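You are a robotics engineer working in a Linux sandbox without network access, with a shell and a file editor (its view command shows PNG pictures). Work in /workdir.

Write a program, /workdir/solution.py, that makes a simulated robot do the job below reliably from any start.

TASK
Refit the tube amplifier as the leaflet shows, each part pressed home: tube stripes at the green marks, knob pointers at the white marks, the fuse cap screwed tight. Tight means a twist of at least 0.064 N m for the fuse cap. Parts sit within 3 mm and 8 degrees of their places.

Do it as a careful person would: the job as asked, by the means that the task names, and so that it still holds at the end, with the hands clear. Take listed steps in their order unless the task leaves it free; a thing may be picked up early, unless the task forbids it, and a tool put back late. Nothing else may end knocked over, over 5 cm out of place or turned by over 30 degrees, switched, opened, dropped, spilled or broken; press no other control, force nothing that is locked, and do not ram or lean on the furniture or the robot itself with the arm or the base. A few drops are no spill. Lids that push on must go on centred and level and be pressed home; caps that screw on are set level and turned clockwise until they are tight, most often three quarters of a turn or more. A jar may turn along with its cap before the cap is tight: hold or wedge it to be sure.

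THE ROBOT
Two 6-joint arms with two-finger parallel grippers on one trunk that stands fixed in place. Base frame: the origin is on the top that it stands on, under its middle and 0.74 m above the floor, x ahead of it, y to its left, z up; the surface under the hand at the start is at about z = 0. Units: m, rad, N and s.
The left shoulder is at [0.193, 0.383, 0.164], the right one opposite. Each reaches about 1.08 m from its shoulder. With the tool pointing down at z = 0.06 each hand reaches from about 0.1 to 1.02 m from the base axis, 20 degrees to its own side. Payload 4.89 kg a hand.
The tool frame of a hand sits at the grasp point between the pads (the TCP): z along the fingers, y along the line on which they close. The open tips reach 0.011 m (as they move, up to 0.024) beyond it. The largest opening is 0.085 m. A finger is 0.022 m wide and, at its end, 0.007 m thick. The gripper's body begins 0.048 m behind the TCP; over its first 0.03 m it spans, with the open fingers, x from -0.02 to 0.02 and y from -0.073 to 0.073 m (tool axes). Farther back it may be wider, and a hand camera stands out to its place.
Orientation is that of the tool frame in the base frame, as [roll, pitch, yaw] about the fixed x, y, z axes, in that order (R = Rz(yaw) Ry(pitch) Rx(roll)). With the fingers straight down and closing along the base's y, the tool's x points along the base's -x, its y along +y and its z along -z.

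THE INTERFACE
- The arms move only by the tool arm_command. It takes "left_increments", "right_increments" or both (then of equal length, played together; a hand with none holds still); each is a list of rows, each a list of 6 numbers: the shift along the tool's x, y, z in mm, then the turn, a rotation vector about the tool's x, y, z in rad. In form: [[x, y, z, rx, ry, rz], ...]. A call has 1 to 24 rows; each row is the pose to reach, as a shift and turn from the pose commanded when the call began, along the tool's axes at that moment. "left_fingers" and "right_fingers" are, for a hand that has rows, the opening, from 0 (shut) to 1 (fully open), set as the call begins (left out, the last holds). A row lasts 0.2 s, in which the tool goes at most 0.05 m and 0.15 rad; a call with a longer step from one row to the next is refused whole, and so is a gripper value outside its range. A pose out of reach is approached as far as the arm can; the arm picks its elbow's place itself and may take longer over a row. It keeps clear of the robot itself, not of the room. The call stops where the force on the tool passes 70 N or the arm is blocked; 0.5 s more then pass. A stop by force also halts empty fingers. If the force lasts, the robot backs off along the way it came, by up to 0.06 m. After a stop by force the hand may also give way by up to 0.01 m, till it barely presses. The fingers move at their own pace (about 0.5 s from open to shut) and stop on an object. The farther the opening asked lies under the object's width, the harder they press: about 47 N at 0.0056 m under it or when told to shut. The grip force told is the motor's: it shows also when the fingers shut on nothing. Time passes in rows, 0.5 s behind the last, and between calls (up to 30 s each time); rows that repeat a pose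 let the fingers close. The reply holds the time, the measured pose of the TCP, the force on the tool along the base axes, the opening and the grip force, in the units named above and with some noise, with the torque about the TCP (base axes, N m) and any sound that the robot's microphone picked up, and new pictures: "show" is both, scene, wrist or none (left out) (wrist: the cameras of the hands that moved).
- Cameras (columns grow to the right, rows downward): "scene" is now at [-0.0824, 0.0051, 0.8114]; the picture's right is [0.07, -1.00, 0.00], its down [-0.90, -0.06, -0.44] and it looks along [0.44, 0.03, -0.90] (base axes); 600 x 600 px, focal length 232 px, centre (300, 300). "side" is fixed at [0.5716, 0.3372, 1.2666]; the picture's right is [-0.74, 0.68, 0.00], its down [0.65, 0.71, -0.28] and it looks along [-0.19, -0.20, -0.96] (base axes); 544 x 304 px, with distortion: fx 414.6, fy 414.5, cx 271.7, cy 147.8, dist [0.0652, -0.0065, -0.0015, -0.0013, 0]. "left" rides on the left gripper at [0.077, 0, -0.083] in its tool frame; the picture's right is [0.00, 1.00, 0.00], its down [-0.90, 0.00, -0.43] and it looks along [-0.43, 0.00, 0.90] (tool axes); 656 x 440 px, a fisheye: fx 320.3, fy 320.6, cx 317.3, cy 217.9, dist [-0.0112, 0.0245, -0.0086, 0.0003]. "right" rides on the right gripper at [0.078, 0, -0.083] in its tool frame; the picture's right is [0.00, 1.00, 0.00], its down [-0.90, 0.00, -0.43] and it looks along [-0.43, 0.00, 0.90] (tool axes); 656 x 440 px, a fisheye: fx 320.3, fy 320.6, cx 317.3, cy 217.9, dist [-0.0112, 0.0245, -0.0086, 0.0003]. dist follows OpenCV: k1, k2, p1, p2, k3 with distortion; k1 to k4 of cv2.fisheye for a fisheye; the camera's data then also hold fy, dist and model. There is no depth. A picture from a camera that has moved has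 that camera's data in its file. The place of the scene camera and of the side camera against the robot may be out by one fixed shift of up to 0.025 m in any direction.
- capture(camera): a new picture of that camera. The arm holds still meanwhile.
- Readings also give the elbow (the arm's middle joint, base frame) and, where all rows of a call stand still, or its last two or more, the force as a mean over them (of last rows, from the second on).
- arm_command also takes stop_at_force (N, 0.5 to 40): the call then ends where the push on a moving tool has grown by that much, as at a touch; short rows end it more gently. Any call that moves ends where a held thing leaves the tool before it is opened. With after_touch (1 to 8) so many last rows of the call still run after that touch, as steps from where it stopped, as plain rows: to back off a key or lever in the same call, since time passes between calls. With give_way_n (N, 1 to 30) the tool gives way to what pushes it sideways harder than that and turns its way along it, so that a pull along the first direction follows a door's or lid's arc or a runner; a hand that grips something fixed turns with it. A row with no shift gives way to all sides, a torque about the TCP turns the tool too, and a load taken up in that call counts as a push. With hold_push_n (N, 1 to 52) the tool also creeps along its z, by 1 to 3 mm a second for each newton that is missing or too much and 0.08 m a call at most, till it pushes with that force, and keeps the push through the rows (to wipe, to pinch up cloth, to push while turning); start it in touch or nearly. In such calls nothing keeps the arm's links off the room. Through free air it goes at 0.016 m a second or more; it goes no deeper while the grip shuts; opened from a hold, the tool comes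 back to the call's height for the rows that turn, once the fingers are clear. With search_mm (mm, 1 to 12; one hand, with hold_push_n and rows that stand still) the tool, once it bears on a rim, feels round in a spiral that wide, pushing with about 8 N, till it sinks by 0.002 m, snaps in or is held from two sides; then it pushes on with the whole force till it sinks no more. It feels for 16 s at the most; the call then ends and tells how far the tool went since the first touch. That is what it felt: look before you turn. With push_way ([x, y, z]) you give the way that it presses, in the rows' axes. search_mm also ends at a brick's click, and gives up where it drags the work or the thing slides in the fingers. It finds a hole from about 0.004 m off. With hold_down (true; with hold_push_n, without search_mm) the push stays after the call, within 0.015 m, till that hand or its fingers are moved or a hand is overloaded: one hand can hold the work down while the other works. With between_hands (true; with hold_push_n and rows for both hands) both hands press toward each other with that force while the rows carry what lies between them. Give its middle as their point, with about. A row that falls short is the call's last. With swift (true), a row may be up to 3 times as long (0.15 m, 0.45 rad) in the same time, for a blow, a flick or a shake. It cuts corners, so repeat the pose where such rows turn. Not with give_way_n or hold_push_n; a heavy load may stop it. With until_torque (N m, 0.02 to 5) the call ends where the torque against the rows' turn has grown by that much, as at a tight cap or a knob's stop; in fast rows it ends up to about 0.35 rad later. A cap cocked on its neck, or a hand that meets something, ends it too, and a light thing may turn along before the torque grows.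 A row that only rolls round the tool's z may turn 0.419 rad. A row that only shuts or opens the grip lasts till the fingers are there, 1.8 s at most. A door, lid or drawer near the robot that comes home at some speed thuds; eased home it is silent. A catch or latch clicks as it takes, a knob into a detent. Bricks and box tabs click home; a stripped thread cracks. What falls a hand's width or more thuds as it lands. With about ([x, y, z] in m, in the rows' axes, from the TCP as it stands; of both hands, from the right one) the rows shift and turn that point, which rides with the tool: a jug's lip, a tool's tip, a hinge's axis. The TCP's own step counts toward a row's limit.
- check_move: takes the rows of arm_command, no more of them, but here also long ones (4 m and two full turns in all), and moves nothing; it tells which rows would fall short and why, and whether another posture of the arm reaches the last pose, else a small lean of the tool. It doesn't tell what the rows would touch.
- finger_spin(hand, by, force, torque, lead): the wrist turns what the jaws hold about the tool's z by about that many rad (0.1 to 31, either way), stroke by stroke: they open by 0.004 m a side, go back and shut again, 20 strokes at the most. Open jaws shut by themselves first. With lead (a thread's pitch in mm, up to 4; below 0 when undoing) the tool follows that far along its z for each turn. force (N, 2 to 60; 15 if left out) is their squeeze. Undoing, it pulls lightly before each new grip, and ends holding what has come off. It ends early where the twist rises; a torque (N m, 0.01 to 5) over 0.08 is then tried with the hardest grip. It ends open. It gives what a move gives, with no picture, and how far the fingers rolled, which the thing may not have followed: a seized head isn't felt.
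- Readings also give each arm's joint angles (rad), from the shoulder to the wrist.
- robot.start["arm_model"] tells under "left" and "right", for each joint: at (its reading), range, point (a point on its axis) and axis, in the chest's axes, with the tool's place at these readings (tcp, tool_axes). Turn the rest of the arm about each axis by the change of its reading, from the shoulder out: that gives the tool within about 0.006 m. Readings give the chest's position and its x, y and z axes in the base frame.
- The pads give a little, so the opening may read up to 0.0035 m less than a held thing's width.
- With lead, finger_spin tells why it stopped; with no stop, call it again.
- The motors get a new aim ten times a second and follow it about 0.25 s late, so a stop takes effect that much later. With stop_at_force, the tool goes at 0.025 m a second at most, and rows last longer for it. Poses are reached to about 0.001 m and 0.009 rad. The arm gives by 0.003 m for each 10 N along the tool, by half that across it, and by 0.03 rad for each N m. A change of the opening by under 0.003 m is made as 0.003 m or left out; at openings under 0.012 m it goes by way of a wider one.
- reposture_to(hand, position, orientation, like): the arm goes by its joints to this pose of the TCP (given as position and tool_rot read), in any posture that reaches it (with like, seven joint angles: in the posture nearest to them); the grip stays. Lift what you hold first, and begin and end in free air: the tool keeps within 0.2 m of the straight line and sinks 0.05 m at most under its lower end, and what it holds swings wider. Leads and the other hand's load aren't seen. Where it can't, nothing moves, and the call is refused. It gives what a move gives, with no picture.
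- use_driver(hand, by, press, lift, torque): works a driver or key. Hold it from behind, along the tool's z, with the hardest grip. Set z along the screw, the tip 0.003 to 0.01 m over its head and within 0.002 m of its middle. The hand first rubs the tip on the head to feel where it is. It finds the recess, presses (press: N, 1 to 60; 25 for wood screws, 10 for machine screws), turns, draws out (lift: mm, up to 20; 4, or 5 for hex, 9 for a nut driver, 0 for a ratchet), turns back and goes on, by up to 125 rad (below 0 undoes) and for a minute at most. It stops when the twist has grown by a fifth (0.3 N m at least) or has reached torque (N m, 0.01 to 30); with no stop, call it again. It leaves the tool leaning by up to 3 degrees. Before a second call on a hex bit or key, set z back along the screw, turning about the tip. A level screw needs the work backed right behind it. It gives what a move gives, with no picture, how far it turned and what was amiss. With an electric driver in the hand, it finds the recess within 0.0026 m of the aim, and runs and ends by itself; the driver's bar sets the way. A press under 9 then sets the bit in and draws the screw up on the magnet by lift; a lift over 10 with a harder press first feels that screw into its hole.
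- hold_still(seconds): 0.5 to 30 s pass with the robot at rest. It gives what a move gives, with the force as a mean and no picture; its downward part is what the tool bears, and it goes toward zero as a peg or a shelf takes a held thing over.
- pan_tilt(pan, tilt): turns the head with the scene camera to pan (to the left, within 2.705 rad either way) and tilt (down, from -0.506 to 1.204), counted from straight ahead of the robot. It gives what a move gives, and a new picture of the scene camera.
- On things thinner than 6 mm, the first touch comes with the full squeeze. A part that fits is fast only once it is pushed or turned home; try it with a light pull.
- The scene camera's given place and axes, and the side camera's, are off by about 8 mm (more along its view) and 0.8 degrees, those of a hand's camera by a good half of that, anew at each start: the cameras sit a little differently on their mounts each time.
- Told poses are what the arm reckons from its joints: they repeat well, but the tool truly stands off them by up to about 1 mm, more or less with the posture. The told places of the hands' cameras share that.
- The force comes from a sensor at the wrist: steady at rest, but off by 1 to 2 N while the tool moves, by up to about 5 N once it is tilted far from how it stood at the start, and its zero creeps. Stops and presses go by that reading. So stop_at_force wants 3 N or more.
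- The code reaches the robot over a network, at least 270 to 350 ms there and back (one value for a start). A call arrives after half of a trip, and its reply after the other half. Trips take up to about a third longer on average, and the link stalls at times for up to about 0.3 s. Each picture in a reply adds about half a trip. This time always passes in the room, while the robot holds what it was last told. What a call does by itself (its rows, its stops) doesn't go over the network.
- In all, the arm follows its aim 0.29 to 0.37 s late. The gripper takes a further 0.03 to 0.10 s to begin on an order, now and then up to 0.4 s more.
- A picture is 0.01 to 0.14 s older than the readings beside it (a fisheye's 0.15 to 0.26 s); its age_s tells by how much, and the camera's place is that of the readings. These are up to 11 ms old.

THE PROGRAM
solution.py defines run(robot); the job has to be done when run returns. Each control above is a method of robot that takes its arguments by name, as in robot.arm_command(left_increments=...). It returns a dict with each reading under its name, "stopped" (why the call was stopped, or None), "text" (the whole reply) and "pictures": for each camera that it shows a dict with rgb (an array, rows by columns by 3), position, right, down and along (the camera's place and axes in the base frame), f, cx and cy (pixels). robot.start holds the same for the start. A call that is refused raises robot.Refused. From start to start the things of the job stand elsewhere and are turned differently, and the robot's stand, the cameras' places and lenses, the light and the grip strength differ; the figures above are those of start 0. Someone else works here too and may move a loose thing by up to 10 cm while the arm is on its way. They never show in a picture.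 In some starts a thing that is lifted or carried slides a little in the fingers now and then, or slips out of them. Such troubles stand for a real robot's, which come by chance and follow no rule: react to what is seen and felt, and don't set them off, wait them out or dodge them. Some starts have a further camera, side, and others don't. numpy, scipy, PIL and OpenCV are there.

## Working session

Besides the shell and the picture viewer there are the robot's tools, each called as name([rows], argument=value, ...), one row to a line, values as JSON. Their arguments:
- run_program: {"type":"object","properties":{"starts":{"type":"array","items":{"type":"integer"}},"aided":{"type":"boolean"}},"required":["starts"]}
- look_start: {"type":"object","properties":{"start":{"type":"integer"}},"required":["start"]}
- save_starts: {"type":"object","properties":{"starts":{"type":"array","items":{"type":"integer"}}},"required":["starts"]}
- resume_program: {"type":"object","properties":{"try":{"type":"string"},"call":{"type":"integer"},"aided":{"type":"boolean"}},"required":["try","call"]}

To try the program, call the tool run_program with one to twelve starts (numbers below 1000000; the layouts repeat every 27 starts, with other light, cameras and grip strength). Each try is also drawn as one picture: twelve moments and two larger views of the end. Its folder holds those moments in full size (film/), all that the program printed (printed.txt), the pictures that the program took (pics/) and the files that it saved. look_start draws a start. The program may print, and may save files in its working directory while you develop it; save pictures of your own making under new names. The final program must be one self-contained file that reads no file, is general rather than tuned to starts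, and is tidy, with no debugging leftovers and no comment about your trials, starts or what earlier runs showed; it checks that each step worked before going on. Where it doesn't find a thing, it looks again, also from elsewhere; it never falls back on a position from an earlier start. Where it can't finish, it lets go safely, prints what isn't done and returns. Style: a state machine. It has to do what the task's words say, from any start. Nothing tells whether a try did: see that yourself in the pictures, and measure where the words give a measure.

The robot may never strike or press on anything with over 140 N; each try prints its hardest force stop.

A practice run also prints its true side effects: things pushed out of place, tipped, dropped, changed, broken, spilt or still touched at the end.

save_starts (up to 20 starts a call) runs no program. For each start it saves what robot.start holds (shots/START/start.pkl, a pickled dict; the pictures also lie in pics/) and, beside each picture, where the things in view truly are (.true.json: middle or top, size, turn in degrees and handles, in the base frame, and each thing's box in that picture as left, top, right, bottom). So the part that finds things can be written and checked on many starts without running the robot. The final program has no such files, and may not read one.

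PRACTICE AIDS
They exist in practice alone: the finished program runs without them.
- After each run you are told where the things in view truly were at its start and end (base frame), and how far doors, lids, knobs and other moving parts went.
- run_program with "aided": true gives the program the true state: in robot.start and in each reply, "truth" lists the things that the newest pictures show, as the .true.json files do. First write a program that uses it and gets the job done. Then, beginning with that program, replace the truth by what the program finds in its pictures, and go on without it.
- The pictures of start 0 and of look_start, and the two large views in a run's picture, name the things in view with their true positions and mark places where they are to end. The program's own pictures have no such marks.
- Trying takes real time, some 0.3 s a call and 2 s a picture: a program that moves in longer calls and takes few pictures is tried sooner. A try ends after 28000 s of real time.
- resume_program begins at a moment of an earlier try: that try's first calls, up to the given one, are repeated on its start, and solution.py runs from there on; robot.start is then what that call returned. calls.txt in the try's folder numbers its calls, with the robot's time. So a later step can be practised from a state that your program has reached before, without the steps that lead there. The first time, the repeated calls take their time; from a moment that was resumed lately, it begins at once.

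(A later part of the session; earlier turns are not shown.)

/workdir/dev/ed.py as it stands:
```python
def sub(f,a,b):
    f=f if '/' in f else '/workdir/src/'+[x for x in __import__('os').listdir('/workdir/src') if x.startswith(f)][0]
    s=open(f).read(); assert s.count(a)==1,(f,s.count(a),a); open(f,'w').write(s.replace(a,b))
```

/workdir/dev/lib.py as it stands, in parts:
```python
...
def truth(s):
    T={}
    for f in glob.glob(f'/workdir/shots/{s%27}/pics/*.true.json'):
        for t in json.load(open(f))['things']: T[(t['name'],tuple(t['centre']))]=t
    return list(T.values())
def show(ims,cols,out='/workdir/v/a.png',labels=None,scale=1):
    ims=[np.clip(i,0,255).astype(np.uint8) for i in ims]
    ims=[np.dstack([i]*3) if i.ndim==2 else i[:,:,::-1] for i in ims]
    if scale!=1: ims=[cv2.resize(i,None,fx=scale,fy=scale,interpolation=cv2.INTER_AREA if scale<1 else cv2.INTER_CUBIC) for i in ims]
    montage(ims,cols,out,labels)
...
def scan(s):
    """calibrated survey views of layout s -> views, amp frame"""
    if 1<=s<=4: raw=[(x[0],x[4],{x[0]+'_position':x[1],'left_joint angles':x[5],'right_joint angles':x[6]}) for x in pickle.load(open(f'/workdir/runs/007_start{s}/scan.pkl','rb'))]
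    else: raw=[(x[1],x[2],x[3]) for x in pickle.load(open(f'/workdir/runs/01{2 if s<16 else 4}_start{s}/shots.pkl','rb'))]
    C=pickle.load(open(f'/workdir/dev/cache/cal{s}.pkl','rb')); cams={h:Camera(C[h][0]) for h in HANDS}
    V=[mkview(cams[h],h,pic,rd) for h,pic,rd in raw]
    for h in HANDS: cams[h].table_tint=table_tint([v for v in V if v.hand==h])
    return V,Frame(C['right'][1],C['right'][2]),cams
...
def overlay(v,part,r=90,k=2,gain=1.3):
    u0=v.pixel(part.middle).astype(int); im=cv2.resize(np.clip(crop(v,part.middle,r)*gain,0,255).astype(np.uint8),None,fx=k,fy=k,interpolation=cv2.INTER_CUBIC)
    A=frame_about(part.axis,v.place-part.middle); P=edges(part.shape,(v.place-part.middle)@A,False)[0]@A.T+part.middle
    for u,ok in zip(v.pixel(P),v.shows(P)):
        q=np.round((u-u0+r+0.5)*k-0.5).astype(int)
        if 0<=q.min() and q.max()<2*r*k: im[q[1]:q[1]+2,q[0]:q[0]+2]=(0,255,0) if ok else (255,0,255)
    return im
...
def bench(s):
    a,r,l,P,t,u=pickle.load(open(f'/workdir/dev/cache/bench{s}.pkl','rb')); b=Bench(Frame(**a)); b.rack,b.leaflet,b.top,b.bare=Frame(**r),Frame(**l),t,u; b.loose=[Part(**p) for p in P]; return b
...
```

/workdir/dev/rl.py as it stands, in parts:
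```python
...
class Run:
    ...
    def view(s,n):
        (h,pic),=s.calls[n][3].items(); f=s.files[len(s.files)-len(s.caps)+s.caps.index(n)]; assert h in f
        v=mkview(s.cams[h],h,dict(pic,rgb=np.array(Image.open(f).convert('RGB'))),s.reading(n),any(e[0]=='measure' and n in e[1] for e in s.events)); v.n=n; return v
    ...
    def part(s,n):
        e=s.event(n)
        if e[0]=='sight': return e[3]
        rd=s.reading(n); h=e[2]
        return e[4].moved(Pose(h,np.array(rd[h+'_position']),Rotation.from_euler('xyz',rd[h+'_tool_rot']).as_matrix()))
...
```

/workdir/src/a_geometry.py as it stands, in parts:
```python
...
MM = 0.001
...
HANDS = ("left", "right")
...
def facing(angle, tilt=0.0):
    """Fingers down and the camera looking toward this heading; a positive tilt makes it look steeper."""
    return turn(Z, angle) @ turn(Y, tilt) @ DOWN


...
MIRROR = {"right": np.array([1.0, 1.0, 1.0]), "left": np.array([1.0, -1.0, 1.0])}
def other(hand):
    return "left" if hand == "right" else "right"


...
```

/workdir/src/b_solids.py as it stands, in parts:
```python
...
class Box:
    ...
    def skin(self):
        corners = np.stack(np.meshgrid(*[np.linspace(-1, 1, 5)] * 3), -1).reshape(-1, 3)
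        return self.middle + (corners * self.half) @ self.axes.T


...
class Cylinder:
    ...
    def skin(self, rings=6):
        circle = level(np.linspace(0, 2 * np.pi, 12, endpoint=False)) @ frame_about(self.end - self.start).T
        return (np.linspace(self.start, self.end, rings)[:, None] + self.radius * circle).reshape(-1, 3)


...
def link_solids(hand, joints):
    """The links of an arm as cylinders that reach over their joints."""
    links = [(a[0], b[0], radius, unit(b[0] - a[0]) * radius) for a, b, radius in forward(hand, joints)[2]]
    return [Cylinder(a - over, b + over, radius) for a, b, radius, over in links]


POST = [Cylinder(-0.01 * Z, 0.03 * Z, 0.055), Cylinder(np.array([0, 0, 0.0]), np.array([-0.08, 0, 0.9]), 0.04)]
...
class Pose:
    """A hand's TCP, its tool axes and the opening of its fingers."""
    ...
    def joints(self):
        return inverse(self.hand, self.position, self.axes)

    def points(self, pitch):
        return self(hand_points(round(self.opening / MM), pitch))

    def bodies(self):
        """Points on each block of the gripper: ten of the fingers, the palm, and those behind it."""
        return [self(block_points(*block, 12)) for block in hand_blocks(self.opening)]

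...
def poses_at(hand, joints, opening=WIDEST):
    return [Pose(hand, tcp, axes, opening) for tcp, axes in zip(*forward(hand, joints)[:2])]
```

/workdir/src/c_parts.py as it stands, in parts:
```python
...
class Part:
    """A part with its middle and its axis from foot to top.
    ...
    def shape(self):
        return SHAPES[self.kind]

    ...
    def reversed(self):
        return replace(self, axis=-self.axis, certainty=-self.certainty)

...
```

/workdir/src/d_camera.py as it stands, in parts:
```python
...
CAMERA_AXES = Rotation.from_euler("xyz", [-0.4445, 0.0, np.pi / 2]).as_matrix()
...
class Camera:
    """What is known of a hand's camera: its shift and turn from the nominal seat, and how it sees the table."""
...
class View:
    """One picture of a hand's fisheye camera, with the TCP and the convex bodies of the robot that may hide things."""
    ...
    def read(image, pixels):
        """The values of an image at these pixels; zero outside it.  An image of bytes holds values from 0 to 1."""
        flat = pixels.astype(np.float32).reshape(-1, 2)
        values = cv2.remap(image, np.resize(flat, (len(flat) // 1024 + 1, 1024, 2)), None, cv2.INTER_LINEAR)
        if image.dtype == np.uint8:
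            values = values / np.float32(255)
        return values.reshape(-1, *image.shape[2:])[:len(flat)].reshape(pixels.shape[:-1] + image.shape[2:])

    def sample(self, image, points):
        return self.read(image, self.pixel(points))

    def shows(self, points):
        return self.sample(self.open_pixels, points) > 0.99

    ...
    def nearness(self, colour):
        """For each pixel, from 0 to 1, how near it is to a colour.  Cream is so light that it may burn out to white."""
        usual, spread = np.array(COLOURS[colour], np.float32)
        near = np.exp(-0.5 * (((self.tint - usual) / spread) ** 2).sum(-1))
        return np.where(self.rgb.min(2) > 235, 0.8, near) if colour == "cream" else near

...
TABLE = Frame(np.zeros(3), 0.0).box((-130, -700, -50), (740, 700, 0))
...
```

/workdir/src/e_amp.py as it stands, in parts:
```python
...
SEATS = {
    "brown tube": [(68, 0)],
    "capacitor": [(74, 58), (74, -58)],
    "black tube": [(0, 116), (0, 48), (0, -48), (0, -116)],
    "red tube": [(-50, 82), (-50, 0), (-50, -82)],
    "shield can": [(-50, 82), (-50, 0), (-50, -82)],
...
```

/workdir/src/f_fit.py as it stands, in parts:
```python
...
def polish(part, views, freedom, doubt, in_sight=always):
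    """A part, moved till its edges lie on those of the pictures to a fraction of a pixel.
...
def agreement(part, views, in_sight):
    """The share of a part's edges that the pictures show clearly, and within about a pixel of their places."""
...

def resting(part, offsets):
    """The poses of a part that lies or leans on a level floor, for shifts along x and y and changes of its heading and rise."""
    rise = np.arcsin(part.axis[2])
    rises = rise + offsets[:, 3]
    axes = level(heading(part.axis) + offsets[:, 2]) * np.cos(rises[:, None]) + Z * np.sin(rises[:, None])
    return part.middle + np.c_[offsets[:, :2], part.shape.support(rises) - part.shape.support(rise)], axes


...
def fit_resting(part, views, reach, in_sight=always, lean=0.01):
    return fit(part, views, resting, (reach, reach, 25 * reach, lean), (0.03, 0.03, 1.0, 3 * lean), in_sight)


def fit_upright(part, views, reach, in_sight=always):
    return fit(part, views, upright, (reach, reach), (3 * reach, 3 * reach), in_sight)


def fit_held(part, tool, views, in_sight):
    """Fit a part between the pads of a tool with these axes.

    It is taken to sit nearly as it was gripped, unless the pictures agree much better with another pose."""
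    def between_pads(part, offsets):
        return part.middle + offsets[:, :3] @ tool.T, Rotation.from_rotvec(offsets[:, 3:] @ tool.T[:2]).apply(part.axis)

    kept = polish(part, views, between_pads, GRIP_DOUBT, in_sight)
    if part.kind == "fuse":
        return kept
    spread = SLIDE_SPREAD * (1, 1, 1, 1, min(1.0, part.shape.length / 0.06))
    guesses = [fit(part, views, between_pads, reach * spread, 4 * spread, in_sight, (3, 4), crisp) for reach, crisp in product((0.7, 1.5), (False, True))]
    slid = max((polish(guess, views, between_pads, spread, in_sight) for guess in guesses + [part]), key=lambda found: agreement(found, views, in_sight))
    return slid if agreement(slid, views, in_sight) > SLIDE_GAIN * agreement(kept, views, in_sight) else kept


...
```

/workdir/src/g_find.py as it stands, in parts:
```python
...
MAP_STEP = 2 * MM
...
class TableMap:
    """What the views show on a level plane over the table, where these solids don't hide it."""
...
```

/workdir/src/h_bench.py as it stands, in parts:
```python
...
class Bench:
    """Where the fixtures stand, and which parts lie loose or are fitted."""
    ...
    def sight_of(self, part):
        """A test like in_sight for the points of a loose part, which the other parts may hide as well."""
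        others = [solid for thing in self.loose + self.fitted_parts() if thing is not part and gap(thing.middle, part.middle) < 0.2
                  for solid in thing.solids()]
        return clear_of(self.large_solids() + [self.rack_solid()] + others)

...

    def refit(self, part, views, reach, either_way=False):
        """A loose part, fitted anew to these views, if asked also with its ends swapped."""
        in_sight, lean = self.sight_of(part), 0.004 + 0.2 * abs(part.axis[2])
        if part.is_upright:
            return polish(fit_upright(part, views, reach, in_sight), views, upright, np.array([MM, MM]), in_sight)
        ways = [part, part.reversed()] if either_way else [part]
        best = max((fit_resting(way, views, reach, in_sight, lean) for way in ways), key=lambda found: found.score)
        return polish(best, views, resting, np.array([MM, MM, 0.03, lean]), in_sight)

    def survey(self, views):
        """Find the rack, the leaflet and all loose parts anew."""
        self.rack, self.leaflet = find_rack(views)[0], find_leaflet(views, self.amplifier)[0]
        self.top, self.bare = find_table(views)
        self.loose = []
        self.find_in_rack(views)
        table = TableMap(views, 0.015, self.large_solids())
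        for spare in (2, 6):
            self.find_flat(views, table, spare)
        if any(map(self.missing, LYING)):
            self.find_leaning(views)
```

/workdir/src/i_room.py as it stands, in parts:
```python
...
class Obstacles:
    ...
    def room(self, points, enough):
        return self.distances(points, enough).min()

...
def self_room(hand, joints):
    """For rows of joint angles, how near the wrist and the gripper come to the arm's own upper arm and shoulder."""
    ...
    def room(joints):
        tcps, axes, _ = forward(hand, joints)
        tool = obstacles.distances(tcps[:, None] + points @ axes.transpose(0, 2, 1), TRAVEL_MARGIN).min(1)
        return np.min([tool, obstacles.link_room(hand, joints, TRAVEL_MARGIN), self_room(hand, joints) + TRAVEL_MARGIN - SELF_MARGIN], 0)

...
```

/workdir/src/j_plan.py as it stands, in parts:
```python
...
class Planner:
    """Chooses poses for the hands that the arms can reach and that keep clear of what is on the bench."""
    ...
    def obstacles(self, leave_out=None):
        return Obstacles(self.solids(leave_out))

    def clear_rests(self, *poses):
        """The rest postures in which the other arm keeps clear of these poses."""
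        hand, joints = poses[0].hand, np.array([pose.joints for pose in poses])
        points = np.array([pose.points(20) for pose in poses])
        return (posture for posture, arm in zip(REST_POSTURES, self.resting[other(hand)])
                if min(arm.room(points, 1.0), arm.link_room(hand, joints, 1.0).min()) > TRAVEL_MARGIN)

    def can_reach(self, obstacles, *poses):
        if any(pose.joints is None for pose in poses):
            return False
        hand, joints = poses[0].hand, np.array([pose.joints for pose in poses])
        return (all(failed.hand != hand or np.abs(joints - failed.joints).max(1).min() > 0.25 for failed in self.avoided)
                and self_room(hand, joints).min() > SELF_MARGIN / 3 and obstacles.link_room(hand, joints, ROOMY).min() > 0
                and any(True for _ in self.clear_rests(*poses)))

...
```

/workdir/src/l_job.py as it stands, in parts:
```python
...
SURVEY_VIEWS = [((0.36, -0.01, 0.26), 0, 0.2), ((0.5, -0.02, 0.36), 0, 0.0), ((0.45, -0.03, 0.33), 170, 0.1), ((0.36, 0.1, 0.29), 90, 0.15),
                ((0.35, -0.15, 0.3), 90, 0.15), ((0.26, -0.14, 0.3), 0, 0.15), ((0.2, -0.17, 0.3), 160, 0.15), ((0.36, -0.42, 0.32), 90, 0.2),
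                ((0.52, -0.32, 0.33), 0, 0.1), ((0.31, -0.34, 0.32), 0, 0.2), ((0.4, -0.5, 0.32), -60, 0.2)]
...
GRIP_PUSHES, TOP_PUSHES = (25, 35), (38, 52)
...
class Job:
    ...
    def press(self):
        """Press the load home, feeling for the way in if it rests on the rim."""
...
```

View /workdir/v/a.png

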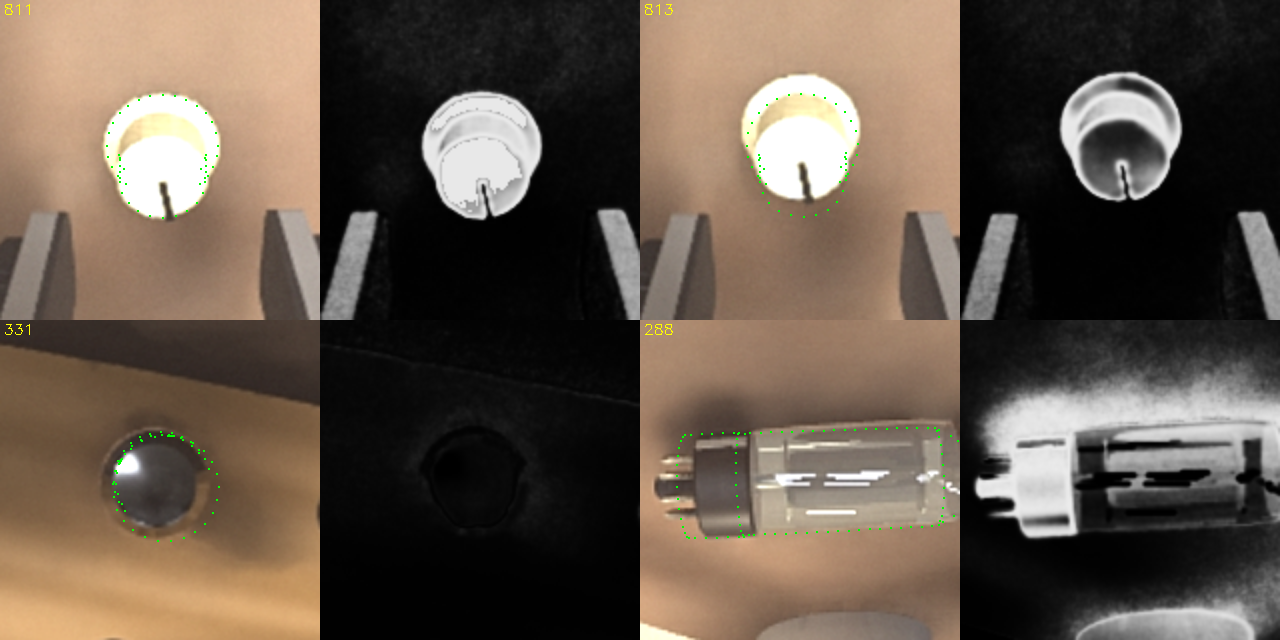

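```bash
cd /workdir/dev && export OMP_NUM_THREADS=1 OPENBLAS_NUM_THREADS=1 && python - <<'E'
from ed import sub
sub('d','self.rgb.min(2) > 235','self.rgb.min(2) > 200')
s=open('/workdir/src/h_bench.py').read()
a=s.index('    def refit('); b=s.index('    def survey(')
s=s[:a]+'''    def refit(self, part, views, reach, either_way=False):
        """A loose part, fitted anew to these views, if asked also with its ends swapped."""
        in_sight, lean = self.sight_of(part), 0.004 + 0.2 * abs(part.axis[2])
        if part.is_upright:
            freedom, doubt, best = upright, (MM, MM), fit_upright(part, views, reach, in_sight)
        else:
            fits = [fit_resting(way, views, reach, in_sight, lean) for way in ([part, part.reversed()] if either_way else [part])]
            freedom, doubt, best = resting, (MM, MM, 0.03, lean), max(fits, key=lambda found: found.score)
        unmoved = replace(part if part.axis @ best.axis > 0 else part.reversed(), score=best.score)
        return best_polished([best, unmoved], views, freedom, np.array(doubt), in_sight)

'''+s[b:]
open('/workdir/src/h_bench.py','w').write(s)
sub('f','''def resting(part, offsets):''','''def best_polished(guesses, views, freedom, doubt, in_sight):
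    return max((polish(guess, views, freedom, doubt, in_sight) for guess in guesses), key=lambda part: agreement(part, views, in_sight))


def resting(part, offsets):''')
sub('f','''    slid = max((polish(guess, views, between_pads, spread, in_sight) for guess in guesses + [part]), key=lambda found: agreement(found, views, in_sight))
''','''    slid = best_polished(guesses + [part], views, between_pads, spread, in_sight)
''')
E
python t44.py; cat > t46.py <<'E'
from lib import *
V,amp,cams=scan(25); b=bench(25); c=np.array([0.019,-0.291,0.0095]); ims=[];L=[]
print([(p.kind,(p.middle*1000).round(),round(p.score,2)) for p in b.loose if p.kind in('knob','fuse cap')], [ (t['name'],t['centre']) for t in truth(25) if 'knob' in t['name']])
k=Part('knob',c,Z)
for i,v in enumerate(V):
    if v.shows(c[None])[0] and np.linalg.norm(v.place-c)<0.6:
        print(i,v.hand,np.linalg.norm(v.place-c).round(2),v.sample(v.tint,c+[0,0,0.009]).round(2),v.sample(v.tint,c+[0.03,0,-0.009]).round(2))
        ims.append(overlay(v,k,r=40,k=3)); L.append(str(i))
print(fit_upright(k,V,3*MM,b.in_sight).score)
show(ims,5,labels=L)
E
python t46.py
```

```text
('black tube', np.False_) 67 prior [ 0.9 11.2] run [0.8 4.7] new [0.8 4.7] best [0.8 4.7] score [0.36 0.46] agree [0.15 0.4 ]
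     [  4.   253.     1.33   2.11   2.39   2.5    0.44   0.37   0.36]
     [  4.   288.    11.16   4.67   4.67   9.59   0.36   0.15   0.13]
('black tube', np.True_) 32 prior [1.  3.3] run [0.8 1.4] new [0.7 1.3] best [0.7 1.3] score [0.23 0.3 ] agree [0.45 0.6 ]
('brown tube', np.False_) 12 prior [0.7 1.5] run [0.7 1.5] new [0.6 2.3] best [0.6 2.3] score [0.42 0.48] agree [0.3  0.37]
('brown tube', np.True_) 8 prior [0.6 1.1] run [0.7 0.9] new [0.7 1.4] best [0.7 1.4] score [0.35 0.38] agree [0.35 0.39]
('capacitor', np.False_) 43 prior [0.9 1.6] run [0.7 1.7] new [1. 2.] best [1. 2.] score [0.61 0.74] agree [0.28 0.49]
('fuse', np.True_) 16 prior [0.6 1.3] run [1.  1.6] new [0.8 1.2] best [0.8 1.2] score [0.49 0.56] agree [0.33 0.41]
('fuse cap', np.True_) 16 prior [0.5 1.2] run [0. 0.] new [0.2 0.3] best [0.2 0.3] score [0.43 0.51] agree [0.32 0.47]
('knob', np.True_) 52 prior [1.  5.6] run [0.6 5.6] new [0.9 2.2] best [0.9 2.2] score [0.44 0.53] agree [0.38 0.55]
('red tube', np.False_) 40 prior [0.9 5.3] run [ 0.8 10.7] new [ 0.8 11.6] best [ 0.9 11.6] score [0.23 0.57] agree [0.24 0.4 ]
     [ 11.   375.     1.    10.7   11.64   1.01   0.33   0.26   0.01]
     [ 11.   383.     3.14   3.76   3.9    3.92   0.34   0.26   0.26]
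     [ 13.   387.     4.62   2.34   2.71   4.7    0.23   0.24   0.15]
('red tube', np.True_) 30 prior [0.9 3.8] run [0.9 3.8] new [0.9 1.8] best [0.9 1.8] score [0.32 0.42] agree [0.41 0.54]
('shield can', np.False_) 63 prior [1.  5.3] run [0.7 5.3] new [0.8 2.9] best [0.8 2.9] score [0.21 0.36] agree [0.17 0.4 ]
     [  6.   501.     0.28   0.6    2.86   0.43   0.26   0.17   0.16]
[('fuse cap', array([ 332., -360.,   13.]), 0.61), ('knob', array([ 277., -308.,    9.]), 0.51), ('knob', array([ 82., -88.,   9.]), 0.47), ('knob', array([  87., -230.,    9.]), 0.45)] [('pointer knob', [0.083, -0.087, 0.01]), ('pointer knob', [0.019, -0.291, 0.01])]
4 right 0.51 [-0.12 -0.02 -0.17] [-0.05  0.09 -0.72]
11 left 0.56 [-0.25  0.19  1.01] [-0.03  0.02  0.53]
0.41410579246849843
```

View /workdir/v/a.png

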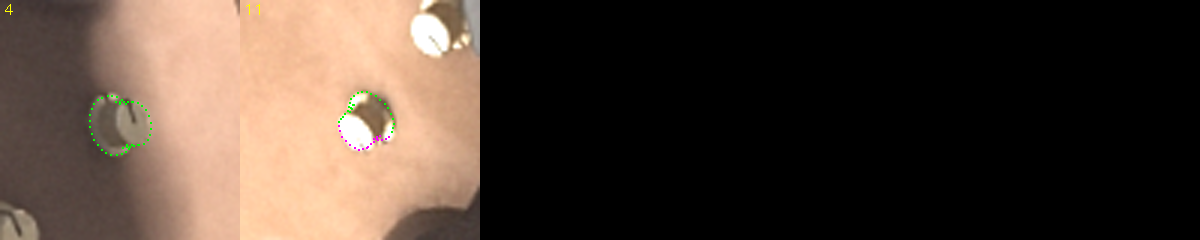

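```bash
cd /workdir/dev && export OMP_NUM_THREADS=1 OPENBLAS_NUM_THREADS=1 && cat > t47.py <<'E'
from rl import *
def synth(hand,pose,v0):
    J={hand:pose.joints}; rest=next(Planner(Bench(None)).clear_rests(pose)); J[other(hand)]=rest
    B=pose.bodies()[:11]+poses_at(other(hand),rest)[0].bodies()+[x.skin() for x in POST+link_solids('left',J['left'])+link_solids('right',J['right'])]
    A=pose.axes@CAMERA_AXES; pic=dict(rgb=v0.rgb,f=v0.focal[0],fy=v0.focal[1],cx=v0.centre[0],cy=v0.centre[1],dist=v0.distortion[:-1][::-1],right=A[:,0],down=A[:,1],along=A[:,2])
    return View(Camera(),pic,pose.position,B)
def cover(V):
    t=TableMap(V,0.015); n=np.zeros(t.points.shape[:2])
    for v,near,px,w in t.sights: n+=near
    return n,t.points
def poses(views,hand):
    P=Planner(Bench(None)); out=[]
    for place,angle,tilt in views:
        pose=Pose(hand,np.array(place)*MIRROR[hand],facing(np.radians(angle)*MIRROR[hand][1],tilt))
        if P.can_reach(P.obstacles(),pose): out.append(pose)
        else: print('unreachable',hand,place,angle)
    return out
v0=Run('019_start0').view(Run('019_start0').caps[0])
def draw(n,pts):
    im=cv2.applyColorMap(np.clip(n*42,0,255).astype(np.uint8),cv2.COLORMAP_VIRIDIS)[:,:,::-1].copy(); im[n==0]=(200,0,0)
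    for s in range(27):
        for p in bench(s).loose:
            c=np.round((p.middle-TABLE.middle+TABLE.half)[:2]/MAP_STEP).astype(int); cv2.circle(im,tuple(c.tolist()),2,(255,255,255),-1)
    return im.transpose(1,0,2)[::-1,::-1]
if __name__=='__main__':
    V=[synth(h,p,v0) for h in HANDS for p in poses(SURVEY_VIEWS,h)]; n,pts=cover(V)
    extra=eval(sys.argv[1]); V2=V+[synth(h,p,v0) for h in HANDS for p in poses(extra,h)]
    show([draw(n,pts),draw(*cover(V2))],2)
E
python t47.py "[((0.12,0.13,0.3),-100,0.2),((0.16,0.15,0.3),-60,0.1)]"; grep -n "def facing" -A5 ../src/a_geometry.py
```

```text
61:def facing(angle, tilt=0.0):
62-    """Fingers down and the camera looking toward this heading; a positive tilt makes it look steeper."""
63-    return turn(Z, angle) @ turn(Y, tilt) @ DOWN
64-
65-
66-def frame_about(axis, toward=X):
```

View /workdir/v/a.png

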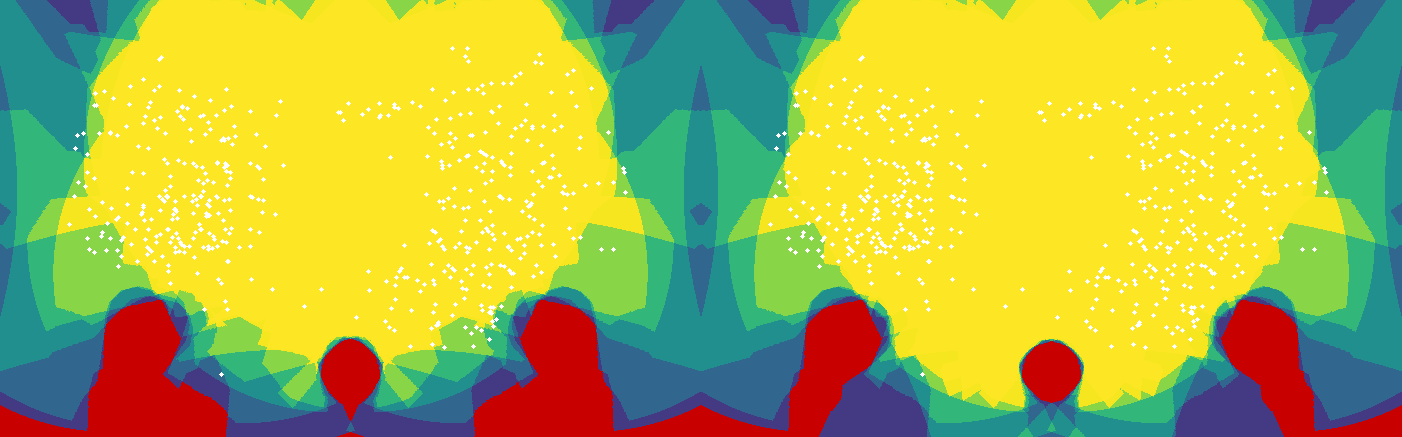

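```bash
cd /workdir/dev && export OMP_NUM_THREADS=1 OPENBLAS_NUM_THREADS=1 && cat > t48.py <<'E'
from t47 import *
P=Planner(Bench(None)); reg=np.array([(x,y,0.015) for x in np.arange(-0.03,0.13,0.02) for y in np.arange(0.1,0.32,0.02)]); out=[]
for x,y,a,t in product((0.06,0.12,0.18),(0.1,0.16,0.22,-0.1,-0.16),range(-180,180,30),(0.1,0.3)):
    pose=Pose('right',np.array((x,y,0.28)),facing(np.radians(a),t))
    if pose.joints is None or not P.can_reach(P.obstacles(),pose) or self_room('right',pose.joints[None]).min()<0.04 or P.obstacles().room(pose.points(20),0.06)<0.05: continue
    v=synth('right',pose,v0); sc=0
    for R_ in (reg,reg*(1,-1,1)):
        near=np.linalg.norm((R_-v.place)[:,:2],axis=1)<1.2*(v.place[2]-0.015); sc=np.maximum(sc,v.shows(R_)*near*0.35/np.linalg.norm(R_-v.place,axis=1))
    out.append((sc.mean().round(2),(sc>0).mean().round(2),x,y,a,t,self_room('right',pose.joints[None]).min().round(3),pose.joints.round(1)))
for o in sorted(out,key=lambda o:-o[0])[:10]: print(*o)
for p in poses(SURVEY_VIEWS,'right'): print(p.joints.round(1))
E
python t48.py
```

```text
0.96 1.0 0.06 0.16 -30 0.1 0.273 [1.3 0.2 1.6 1.8 1.5 1.8]
0.96 1.0 0.06 0.22 30 0.1 0.273 [1.3 0.4 1.3 1.6 1.5 0.8]
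0.96 1.0 0.06 0.22 60 0.1 0.273 [1.3 0.4 1.3 1.5 1.5 0.3]
0.96 1.0 0.06 -0.16 30 0.1 0.144 [ 1.  -0.6  2.1  1.4  1.5  0.5]
0.96 1.0 0.06 -0.16 60 0.1 0.166 [ 1.  -0.6  2.1  1.4  1.6 -0. ]
0.96 1.0 0.06 -0.16 90 0.1 0.155 [ 1.1 -0.6  2.1  1.4  1.6 -0.5]
0.96 1.0 0.12 0.16 0 0.1 0.273 [1.2 0.2 1.5 1.7 1.5 1.2]
0.96 1.0 0.12 0.22 0 0.1 0.273 [1.2 0.3 1.3 1.6 1.5 1.2]
0.96 1.0 0.12 0.22 30 0.1 0.273 [1.2 0.4 1.3 1.6 1.5 0.7]
0.95 1.0 0.06 0.16 0 0.1 0.273 [1.3 0.2 1.5 1.7 1.5 1.3]
[0.6 0.1 1.7 1.6 1.5 0.6]
[0.5 0.2 1.3 1.5 1.6 0.5]
[ 0.6  0.1  1.6  1.7  1.6 -2.4]
[ 0.9  0.3  1.3  1.5  1.7 -0.7]
[ 0.5 -0.2  1.9  1.6  1.7 -1.1]
[ 0.5 -0.4  2.   1.5  1.5  0.5]
[ 0.7 -0.6  2.1  1.6  1.7 -2.1]
[-0.3 -0.5  2.1  1.6  1.8 -1.9]
[-0.1 -0.   1.6  1.5  1.6 -0.1]
[-0.2 -0.5  2.   1.3  1.6 -0.2]
[-0.7 -0.3  1.9  1.4  1.5  0.4]
```

```bash
cd /workdir/dev && export OMP_NUM_THREADS=1 OPENBLAS_NUM_THREADS=1 && python - <<'E'
from ed import sub
sub('l','''((0.26, -0.14, 0.3), 0, 0.15), ((0.2, -0.17, 0.3), 160, 0.15), ((0.36, -0.42, 0.32), 90, 0.2),
                ((0.52''','''((0.26, -0.14, 0.3), 0, 0.15), ((0.12, 0.18, 0.28), 0, 0.1), ((0.2, -0.17, 0.3), 160, 0.15),
                ((0.36, -0.42, 0.32), 90, 0.2), ((0.52''')
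sub('l','GRIP_PUSHES, TOP_PUSHES = (25, 35), (38, 52)','GRIP_PUSHES, TOP_PUSHES = {**dict.fromkeys(SEATS, (25, 35)), "knob": (24,), "fuse": ()}, (38, 52)')
sub('l','if kind != "fuse" and arms.press(hand, GRIP_PUSHES) else','if arms.press(hand, GRIP_PUSHES[kind]) else')
E
cat dry.py
```

```text
from lib import *
import lib
from multiprocessing import Pool
class Fake:
    class Refused(Exception): pass
    def __init__(s,layout):
        st=pickle.load(open(f'/workdir/shots/{layout}/start.pkl','rb')) if os.path.exists(f'/workdir/shots/{layout}/start.pkl') else pickle.load(open('/workdir/shots/0/start.pkl','rb'))
        s.start={k:v for k,v in st.items() if k!='pictures'}; s.r=dict(s.start); s.t=0; s.n=0; s.turned=0; s.log=[]; s.worst={}
    def reply(s,text='',stopped=None): s.n+=1; s.t+=0.9; return dict(s.r,text=text,stopped=stopped,pictures={})
    def capture(s,camera): s.t+=1; return s.reply()
    def arm_command(s,**kw):
        h='left' if 'left_increments' in kw else 'right'; job=s.job; p0=job.arms.pose(h); rows=np.array(kw[h+'_increments']); prev=np.zeros(6); text=''; stopped=None
        assert 1<=len(rows)<=24
        if h+'_fingers' in kw:
            w=kw[h+'_fingers']*0.085
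            if w==0 and s.state not in('NUDGE','TAMP'):
                part=job.arms.carried(other(h)) if job.arms.load[other(h)] else (job.part if s.state=='PICK' else standing('fuse cap',p0.position,0.07))
                w=grip_width(part.relative(p0))
            s.r[h+'_grip_width']=w
        obst=Obstacles(job.planner.solids(job.part if s.state in('PICK','NUDGE') else None)+job.arms.solids(other(h))[:12]); q0=p0.joints
        if s.state=='TAMP' and 'stop_at_force' in kw: rows=rows[rows[:,2]<28.5]
        for r in rows:
            if np.linalg.norm(r[:3]-prev[:3])>50 or np.linalg.norm(rotvec(turn(prev[3:],1).T@turn(r[3:],1)))>0.15: s.log.append(f'LONG ROW in {s.state}')
            s.t+=max(0.2,np.linalg.norm(r[:3]-prev[:3])/25 if 'stop_at_force' in kw else 0); prev=r
            p=Pose(h,p0(r[:3]*MM),p0.axes@turn(r[3:],1),s.r[h+'_grip_width'])
            if p.joints is None: s.log.append(f'no ik {s.state} {p.position.round(3)}'); continue
            if q0 is not None and np.abs(p.joints-q0).max()>0.6: s.log.append(f'joint jump {s.state} {(p.joints-q0).round(2)}')
            q0=p.joints
            room=min(obst.room(p.points(12),0.02),obst.link_room(h,p.joints,0.02)[0]+LINK_MARGIN)
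            if room<0.0005: s.log.append(f'TOUCH {s.state} {job.kind} {h} {room*1000:.0f} {p.position.round(3)}')
            s.r[h+'_position'],s.r[h+'_tool_rot'],s.r[h+'_joint angles']=p.position,Rotation.from_matrix(p.axes).as_euler('xyz'),np.insert(p.joints,2,0)
        s.r[h+'_wrist_torque']=[0,0,0.0]
        if kw.get('hold_push_n',0)>20 and s.state=='PRESS': text='heard: snap'
        if 'until_torque' in kw:
            s.turned+=abs(rows[-1,5])
            if s.turned>13: stopped='torque'; s.r[h+'_wrist_torque']=[0,0,0.3]; s.log.append(f'arc {np.degrees(job.angles[0]):.0f}..{np.degrees(job.angles[-1]):.0f}') if np.ptp(job.angles)<0.5 else 0
        return s.reply(text,stopped)
def one(layout):
    t0=time.process_time(); F=Fake(layout); job=F.job=Job(F); B=bench(layout); rnd=np.random.default_rng(layout); seq=[]
    for p in B.loose:
        if p.kind=='knob': p.mark=level(rnd.uniform(-3.14,3.14))
        if p.kind in TUBES and p.is_upright: p.mark=level(np.pi+rnd.uniform(-.78,.78))
    while B.missing('knob'): B.loose.append(standing('knob',(0.2,-0.1),0))
    job.arms.look=lambda h:F.capture(h); job.calibrate=lambda v:setattr(job.bench,'amplifier',B.amplifier); job.find_amplifier_again=lambda *v:0
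    job.bench.survey=lambda v:job.bench.__dict__.update({k:getattr(B,k) for k in('rack','leaflet','top','bare','loose')})
    def sight(h): job.views=[0]; job.part.certainty=1.0*(job.part.kind in TWO_ENDED); return True
    def measure(h,v):
        l=job.arms.load[h]
        if l.kind in TUBES and l.mark is None and rnd.random()<0.8: l.mark=frame_about(l.axis)@level(rnd.uniform(-3.14,3.14))
        return job.arms.carried(h)
    job.sight,job.measure=sight,measure; lib.locate=lambda v,a,*_:(a,5); lib.print=lambda x:F.log.append(f'[{job.kind}] '+x)
    step=job.step
    def st(x): F.state=x.name; seq.append(x.name); return step(x)
    job.step=st; job.run()
    out=list(dict.fromkeys(x for x in F.log if 'refitted' not in x))
    print(layout,f'cpu{time.process_time()-t0:.0f} t{F.t:.0f} n{F.n}',{k:seq.count(k) for k in('PASS_OVER','NUDGE','SET_DOWN','RECOVER') if k in seq},out[:7],len(out) if len(out)>7 else '',flush=True)
if __name__=='__main__':
    L=[int(a) for a in sys.argv[1:]] or range(27)
    one(L[0]) if len(L)==1 else Pool(2).map(one,L,1)
```

```bash
cd /workdir/dev && export OMP_NUM_THREADS=1 OPENBLAS_NUM_THREADS=1 && sed -i "s/B.loose.append(standing('knob',(0.2,-0.1),0))/B.loose.append(standing('knob',(0.019,-0.291),0))/" dry.py && time timeout 550 python dry.py 25 23 14 2>&1 | cut -c1-700; sed -n 1,145p ../src/a_geometry.py | sed -n 72,145p; cat ../src/i_room.py
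```

```text
23 cpu42 t1499 n585 {'PASS_OVER': 9, 'NUDGE': 1} ['TOUCH SCREW fuse cap left -0 [ 0.304 -0.145  0.1  ]', 'TOUCH SCREW fuse cap left -1 [ 0.304 -0.145  0.1  ]', 'TOUCH RELEASE fuse cap left -1 [ 0.304 -0.145  0.1  ]'] 
14 cpu36 t1576 n621 {'PASS_OVER': 9, 'NUDGE': 1} ['TOUCH SURVEY brown tube right -1 [ 0.653 -0.281  0.29 ]'] 
25 cpu291 t2135 n915 {'PASS_OVER': 11, 'SET_DOWN': 31, 'RECOVER': 1} ['[black tube] Setback: the right arm fell short of [-0.012  0.254  0.066].', '[knob] Not fitted: knob.'] 

def grid(middle, across, along, half_across, half_along, step):
    """The points of a plane, one per pixel: columns run across, rows along."""
    a = np.arange(-round(half_across / step), round(half_across / step) + 1) * step
    b = np.arange(-round(half_along / step), round(half_along / step) + 1) * step
    return middle + a[None, :, None] * across + b[:, None, None] * along


def peak(values):
    """The index of the largest value, refined by a parabola along each axis, and that value."""
    index = np.array(np.unravel_index(np.argmax(values), values.shape))
    fine = index.astype(float)
    top = values[tuple(index)]
    for axis, step in enumerate(np.eye(values.ndim, dtype=int)):
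        if 0 < index[axis] < values.shape[axis] - 1:
            before, after = values[tuple(index - step)], values[tuple(index + step)]
            fine[axis] += 0.5 * (before - after) / min(before - 2 * top + after, -1e-12)
    return fine, float(top)


# ---------------------------------------------------------------- the arms

SHOULDER = np.array([0.06, -0.42, 0.164])
UPPER_ARM, FOREARM, WRIST_SIDE, WRIST_LINK, WRIST_TO_TCP = 0.425, 0.392, 0.134, 0.1, 0.242
JOINT_RANGE = np.array([[-2.9, 2.9], [-1.6, 1.9], [0.25, 2.72], [-1.1, 4.7], [0.35, 2.79], [-3.02, 3.02]])
MIRROR = {"right": np.array([1.0, 1.0, 1.0]), "left": np.array([1.0, -1.0, 1.0])}


def other(hand):
    return "left" if hand == "right" else "right"


def forward(hand, joints):
    """For rows of joint angles: the TCPs, the tool axes and the links as (start, end, radius)."""
    q = np.atleast_2d(joints).T[:, :, None]
    out, side = level(q[0, :, 0]), level(q[0, :, 0] + np.pi / 2)
    elbow = SHOULDER + UPPER_ARM * (np.sin(q[1]) * out + np.cos(q[1]) * Z)
    wrist = elbow + FOREARM * (np.sin(q[1] + q[2]) * out + np.cos(q[1] + q[2]) * Z)
    pitch = q[1] + q[2] - q[3]
    link = np.cos(pitch) * out - np.sin(pitch) * Z
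    z = np.cos(q[4]) * side - np.sin(q[4]) * (np.cos(pitch) * Z + np.sin(pitch) * out)
    x = -np.cos(q[5]) * link - np.sin(q[5]) * np.cross(z, link)
    bend = wrist + WRIST_SIDE * side
    last = bend + WRIST_LINK * link
    lump = SHOULDER + 0.138 * side
    links = [(lump, elbow + 0.138 * side, 0.058), (elbow + 0.14 * side, elbow, 0.062), (elbow, wrist, 0.046),
             (wrist, bend, 0.046), (bend - 0.015 * link, last, 0.046), (last - 0.015 * z, last + 0.125 * z, 0.044),
             (SHOULDER + 0 * side, lump, 0.068), (SHOULDER + 0 * side, SHOULDER - 0.15 * Z + 0 * side, 0.07)]
    m = MIRROR[hand]
    axes = np.stack([x, np.cross(z, x), z], -1) * np.outer(m, m)
    return (last + WRIST_TO_TCP * z) * m, axes, [(a * m, b * m, r) for a, b, r in links]


def inverse(hand, position, axes):
    """The joint angles, elbow up, that give this tool pose, or None."""
    m = MIRROR[hand]
    x, _, z = (axes * np.outer(m, m)).T
    last = position * m - WRIST_TO_TCP * z - SHOULDER
    distance = np.hypot(last[0], last[1])
    if distance < WRIST_SIDE + 0.02:
        return None
    pan = heading(last) - np.arcsin(WRIST_SIDE / distance)
    out, side = level(pan), level(pan + np.pi / 2)
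    pitch = np.arctan2(-z @ out, -z[2])
    link = np.cos(pitch) * out - np.sin(pitch) * Z
    wrist = last - WRIST_LINK * link
    cosine = ((wrist @ out) ** 2 + wrist[2] ** 2 - UPPER_ARM ** 2 - FOREARM ** 2) / (2 * UPPER_ARM * FOREARM)
    if abs(cosine) > 1:
        return None
    elbow = np.arccos(cosine)
    lift = np.arctan2(wrist @ out, wrist[2]) - np.arctan2(FOREARM * np.sin(elbow), UPPER_ARM + FOREARM * cosine)
    joints = np.array([pan, lift, elbow, lift + elbow - pitch, np.arccos(np.clip(z @ side, -1, 1)),
                       np.arctan2(-x @ np.cross(z, link), -x @ link)])
    return joints if np.all((joints >= JOINT_RANGE[:, 0]) & (joints <= JOINT_RANGE[:, 1])) else None


# ---------------------------------------------------------------- room to move

REST_POSTURES = [np.array([pan, lift, elbow, lift + elbow, np.pi / 2, 0.0])
                 for pan, lift, elbow in ((-0.9, -0.25, 1.65), (-1.7, -0.1, 1.5), (-2.8, 0.15, 1.35))]
TRAVEL_MARGIN, LINK_MARGIN, SELF_MARGIN = 0.022, 0.008, 0.03


class Obstacles:
    def __init__(self, solids):
        self.solids = solids
        skins = [solid.skin() for solid in solids]
        self.low = np.array([skin.min(0) for skin in skins]) - 2 * MM
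        self.high = np.array([skin.max(0) for skin in skins]) + 2 * MM

    def distances(self, points, enough):
        """How far each point is from the nearest solid, or enough if it is farther."""
        flat = points.reshape(-1, 3).T.copy()
        distances = np.full(flat.shape[1], float(enough))
        low, high = self.low - enough, self.high + enough
        for k in np.flatnonzero(((flat.min(1) < high) & (flat.max(1) > low)).all(1)):
            near = ((flat > low[k, :, None]) & (flat < high[k, :, None])).all(0)
            if near.any():
                distances[near] = np.minimum(distances[near], self.solids[k].distance(flat.T[near]))
        return distances.reshape(points.shape[:-1])

    def room(self, points, enough):
        return self.distances(points, enough).min()

    def link_room(self, hand, joints, enough):
        """For rows of joint angles, how near the arm's links above the shoulder come, less their margin."""
        rooms = [self.distances(np.linspace(end, start, count, endpoint=k > 0), enough + radius + LINK_MARGIN).min(0) - radius - LINK_MARGIN
                 for k, ((start, end, radius), count) in enumerate(zip(forward(hand, joints)[2], (7, 4, 10, 4, 4, 4)))]
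        return np.min(rooms, 0)


def carried_points(opening, load=None):
    """Points of the gripper and its load, in tool axes."""
    return np.vstack([hand_points(round(opening / MM), 20)] + [solid.skin(3) for solid in (load.solids() if load else [])])


def self_room(hand, joints):
    """For rows of joint angles, how near the wrist and the gripper come to the arm's own upper arm and shoulder."""
    tcps, axes, links = forward(hand, joints)
    balls = [(hand_points(round(WIDEST / MM), 45) @ axes.transpose(0, 2, 1) + tcps[:, None], 0.0)]
    balls += [(np.linspace(start, end, 4, axis=1), radius) for start, end, radius in links[3:6]]
    room = np.inf
    for (points, thickness), (start, end, radius) in product(balls, (links[0], links[6], links[7])):
        along, offsets = (end - start)[:, None], points - start[:, None]
        share = np.clip((offsets * along).sum(-1, keepdims=True) / (along ** 2).sum(-1, keepdims=True), 0, 1)
        room = np.minimum(room, np.linalg.norm(offsets - share * along, axis=-1).min(1) - radius - thickness)
    return room


def sweep(start, end, step):
    """Rows of joint angles on the straight line between two postures."""
    return np.linspace(start, end, int(np.abs((end - start) * (1, 1, 1, 0.6, 0.6, 0.3)).max() / step) + 2)


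def find_route(hand, start, goal, points, obstacles):
    """Waypoints in joint space that keep the arm and these points of its tool clear, or None."""
    def room(joints):
        tcps, axes, _ = forward(hand, joints)
        tool = obstacles.distances(tcps[:, None] + points @ axes.transpose(0, 2, 1), TRAVEL_MARGIN).min(1)
        return np.min([tool, obstacles.link_room(hand, joints, TRAVEL_MARGIN), self_room(hand, joints) + TRAVEL_MARGIN - SELF_MARGIN], 0)

    def is_clear(*waypoints):
        joints = np.vstack([sweep(a, b, 0.04) for a, b in zip(waypoints, waypoints[1:])])
        needed = [end_room - 2 * MM + 0.02 * np.abs(joints - end)[:, :4].max(1) for end, end_room in zip((start, goal), ends)]
        needed = np.minimum(np.minimum(*needed), TRAVEL_MARGIN - 2 * MM)
        return all((room(joints[rows]) >= needed[rows]).all() for rows in (slice(None, None, 5), slice(None)))

    def raised(joints, z):
        pose = poses_at(hand, joints)[0]
        lifted = pose.shifted(max(z - pose.position[2], 0) * Z).joints
        return joints if lifted is None else lifted

    ends = room(np.array([start, goal]))
    for z in (0.0, 0.16, 0.24, 0.32, 0.4):
        first, last = raised(start, z), raised(goal, z)
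        for waypoints in ([start, first, goal], [start, last, goal], [start, first, last, goal]):
            if is_clear(*waypoints):
                return waypoints
    first, last = (next(raised(end, z) for z in (0.32, 0.24, 0.16, 0.0) if not z or is_clear(end, raised(end, z))) for end in (start, goal))
    random = np.random.default_rng(0)
    for spread in np.linspace(0.1, 0.9, 200):
        via = np.clip(first + (last - first) * random.random(6) + spread * random.normal(size=6) * (1, 1, 1, 0.5, 0.5, 1), *JOINT_RANGE.T)
        if is_clear(via, via) and is_clear(first, via) and is_clear(via, last):
            return [start, first, via, last, goal]
    return None
real	4m53.654s
user	6m8.469s
sys	0m0.306s
```

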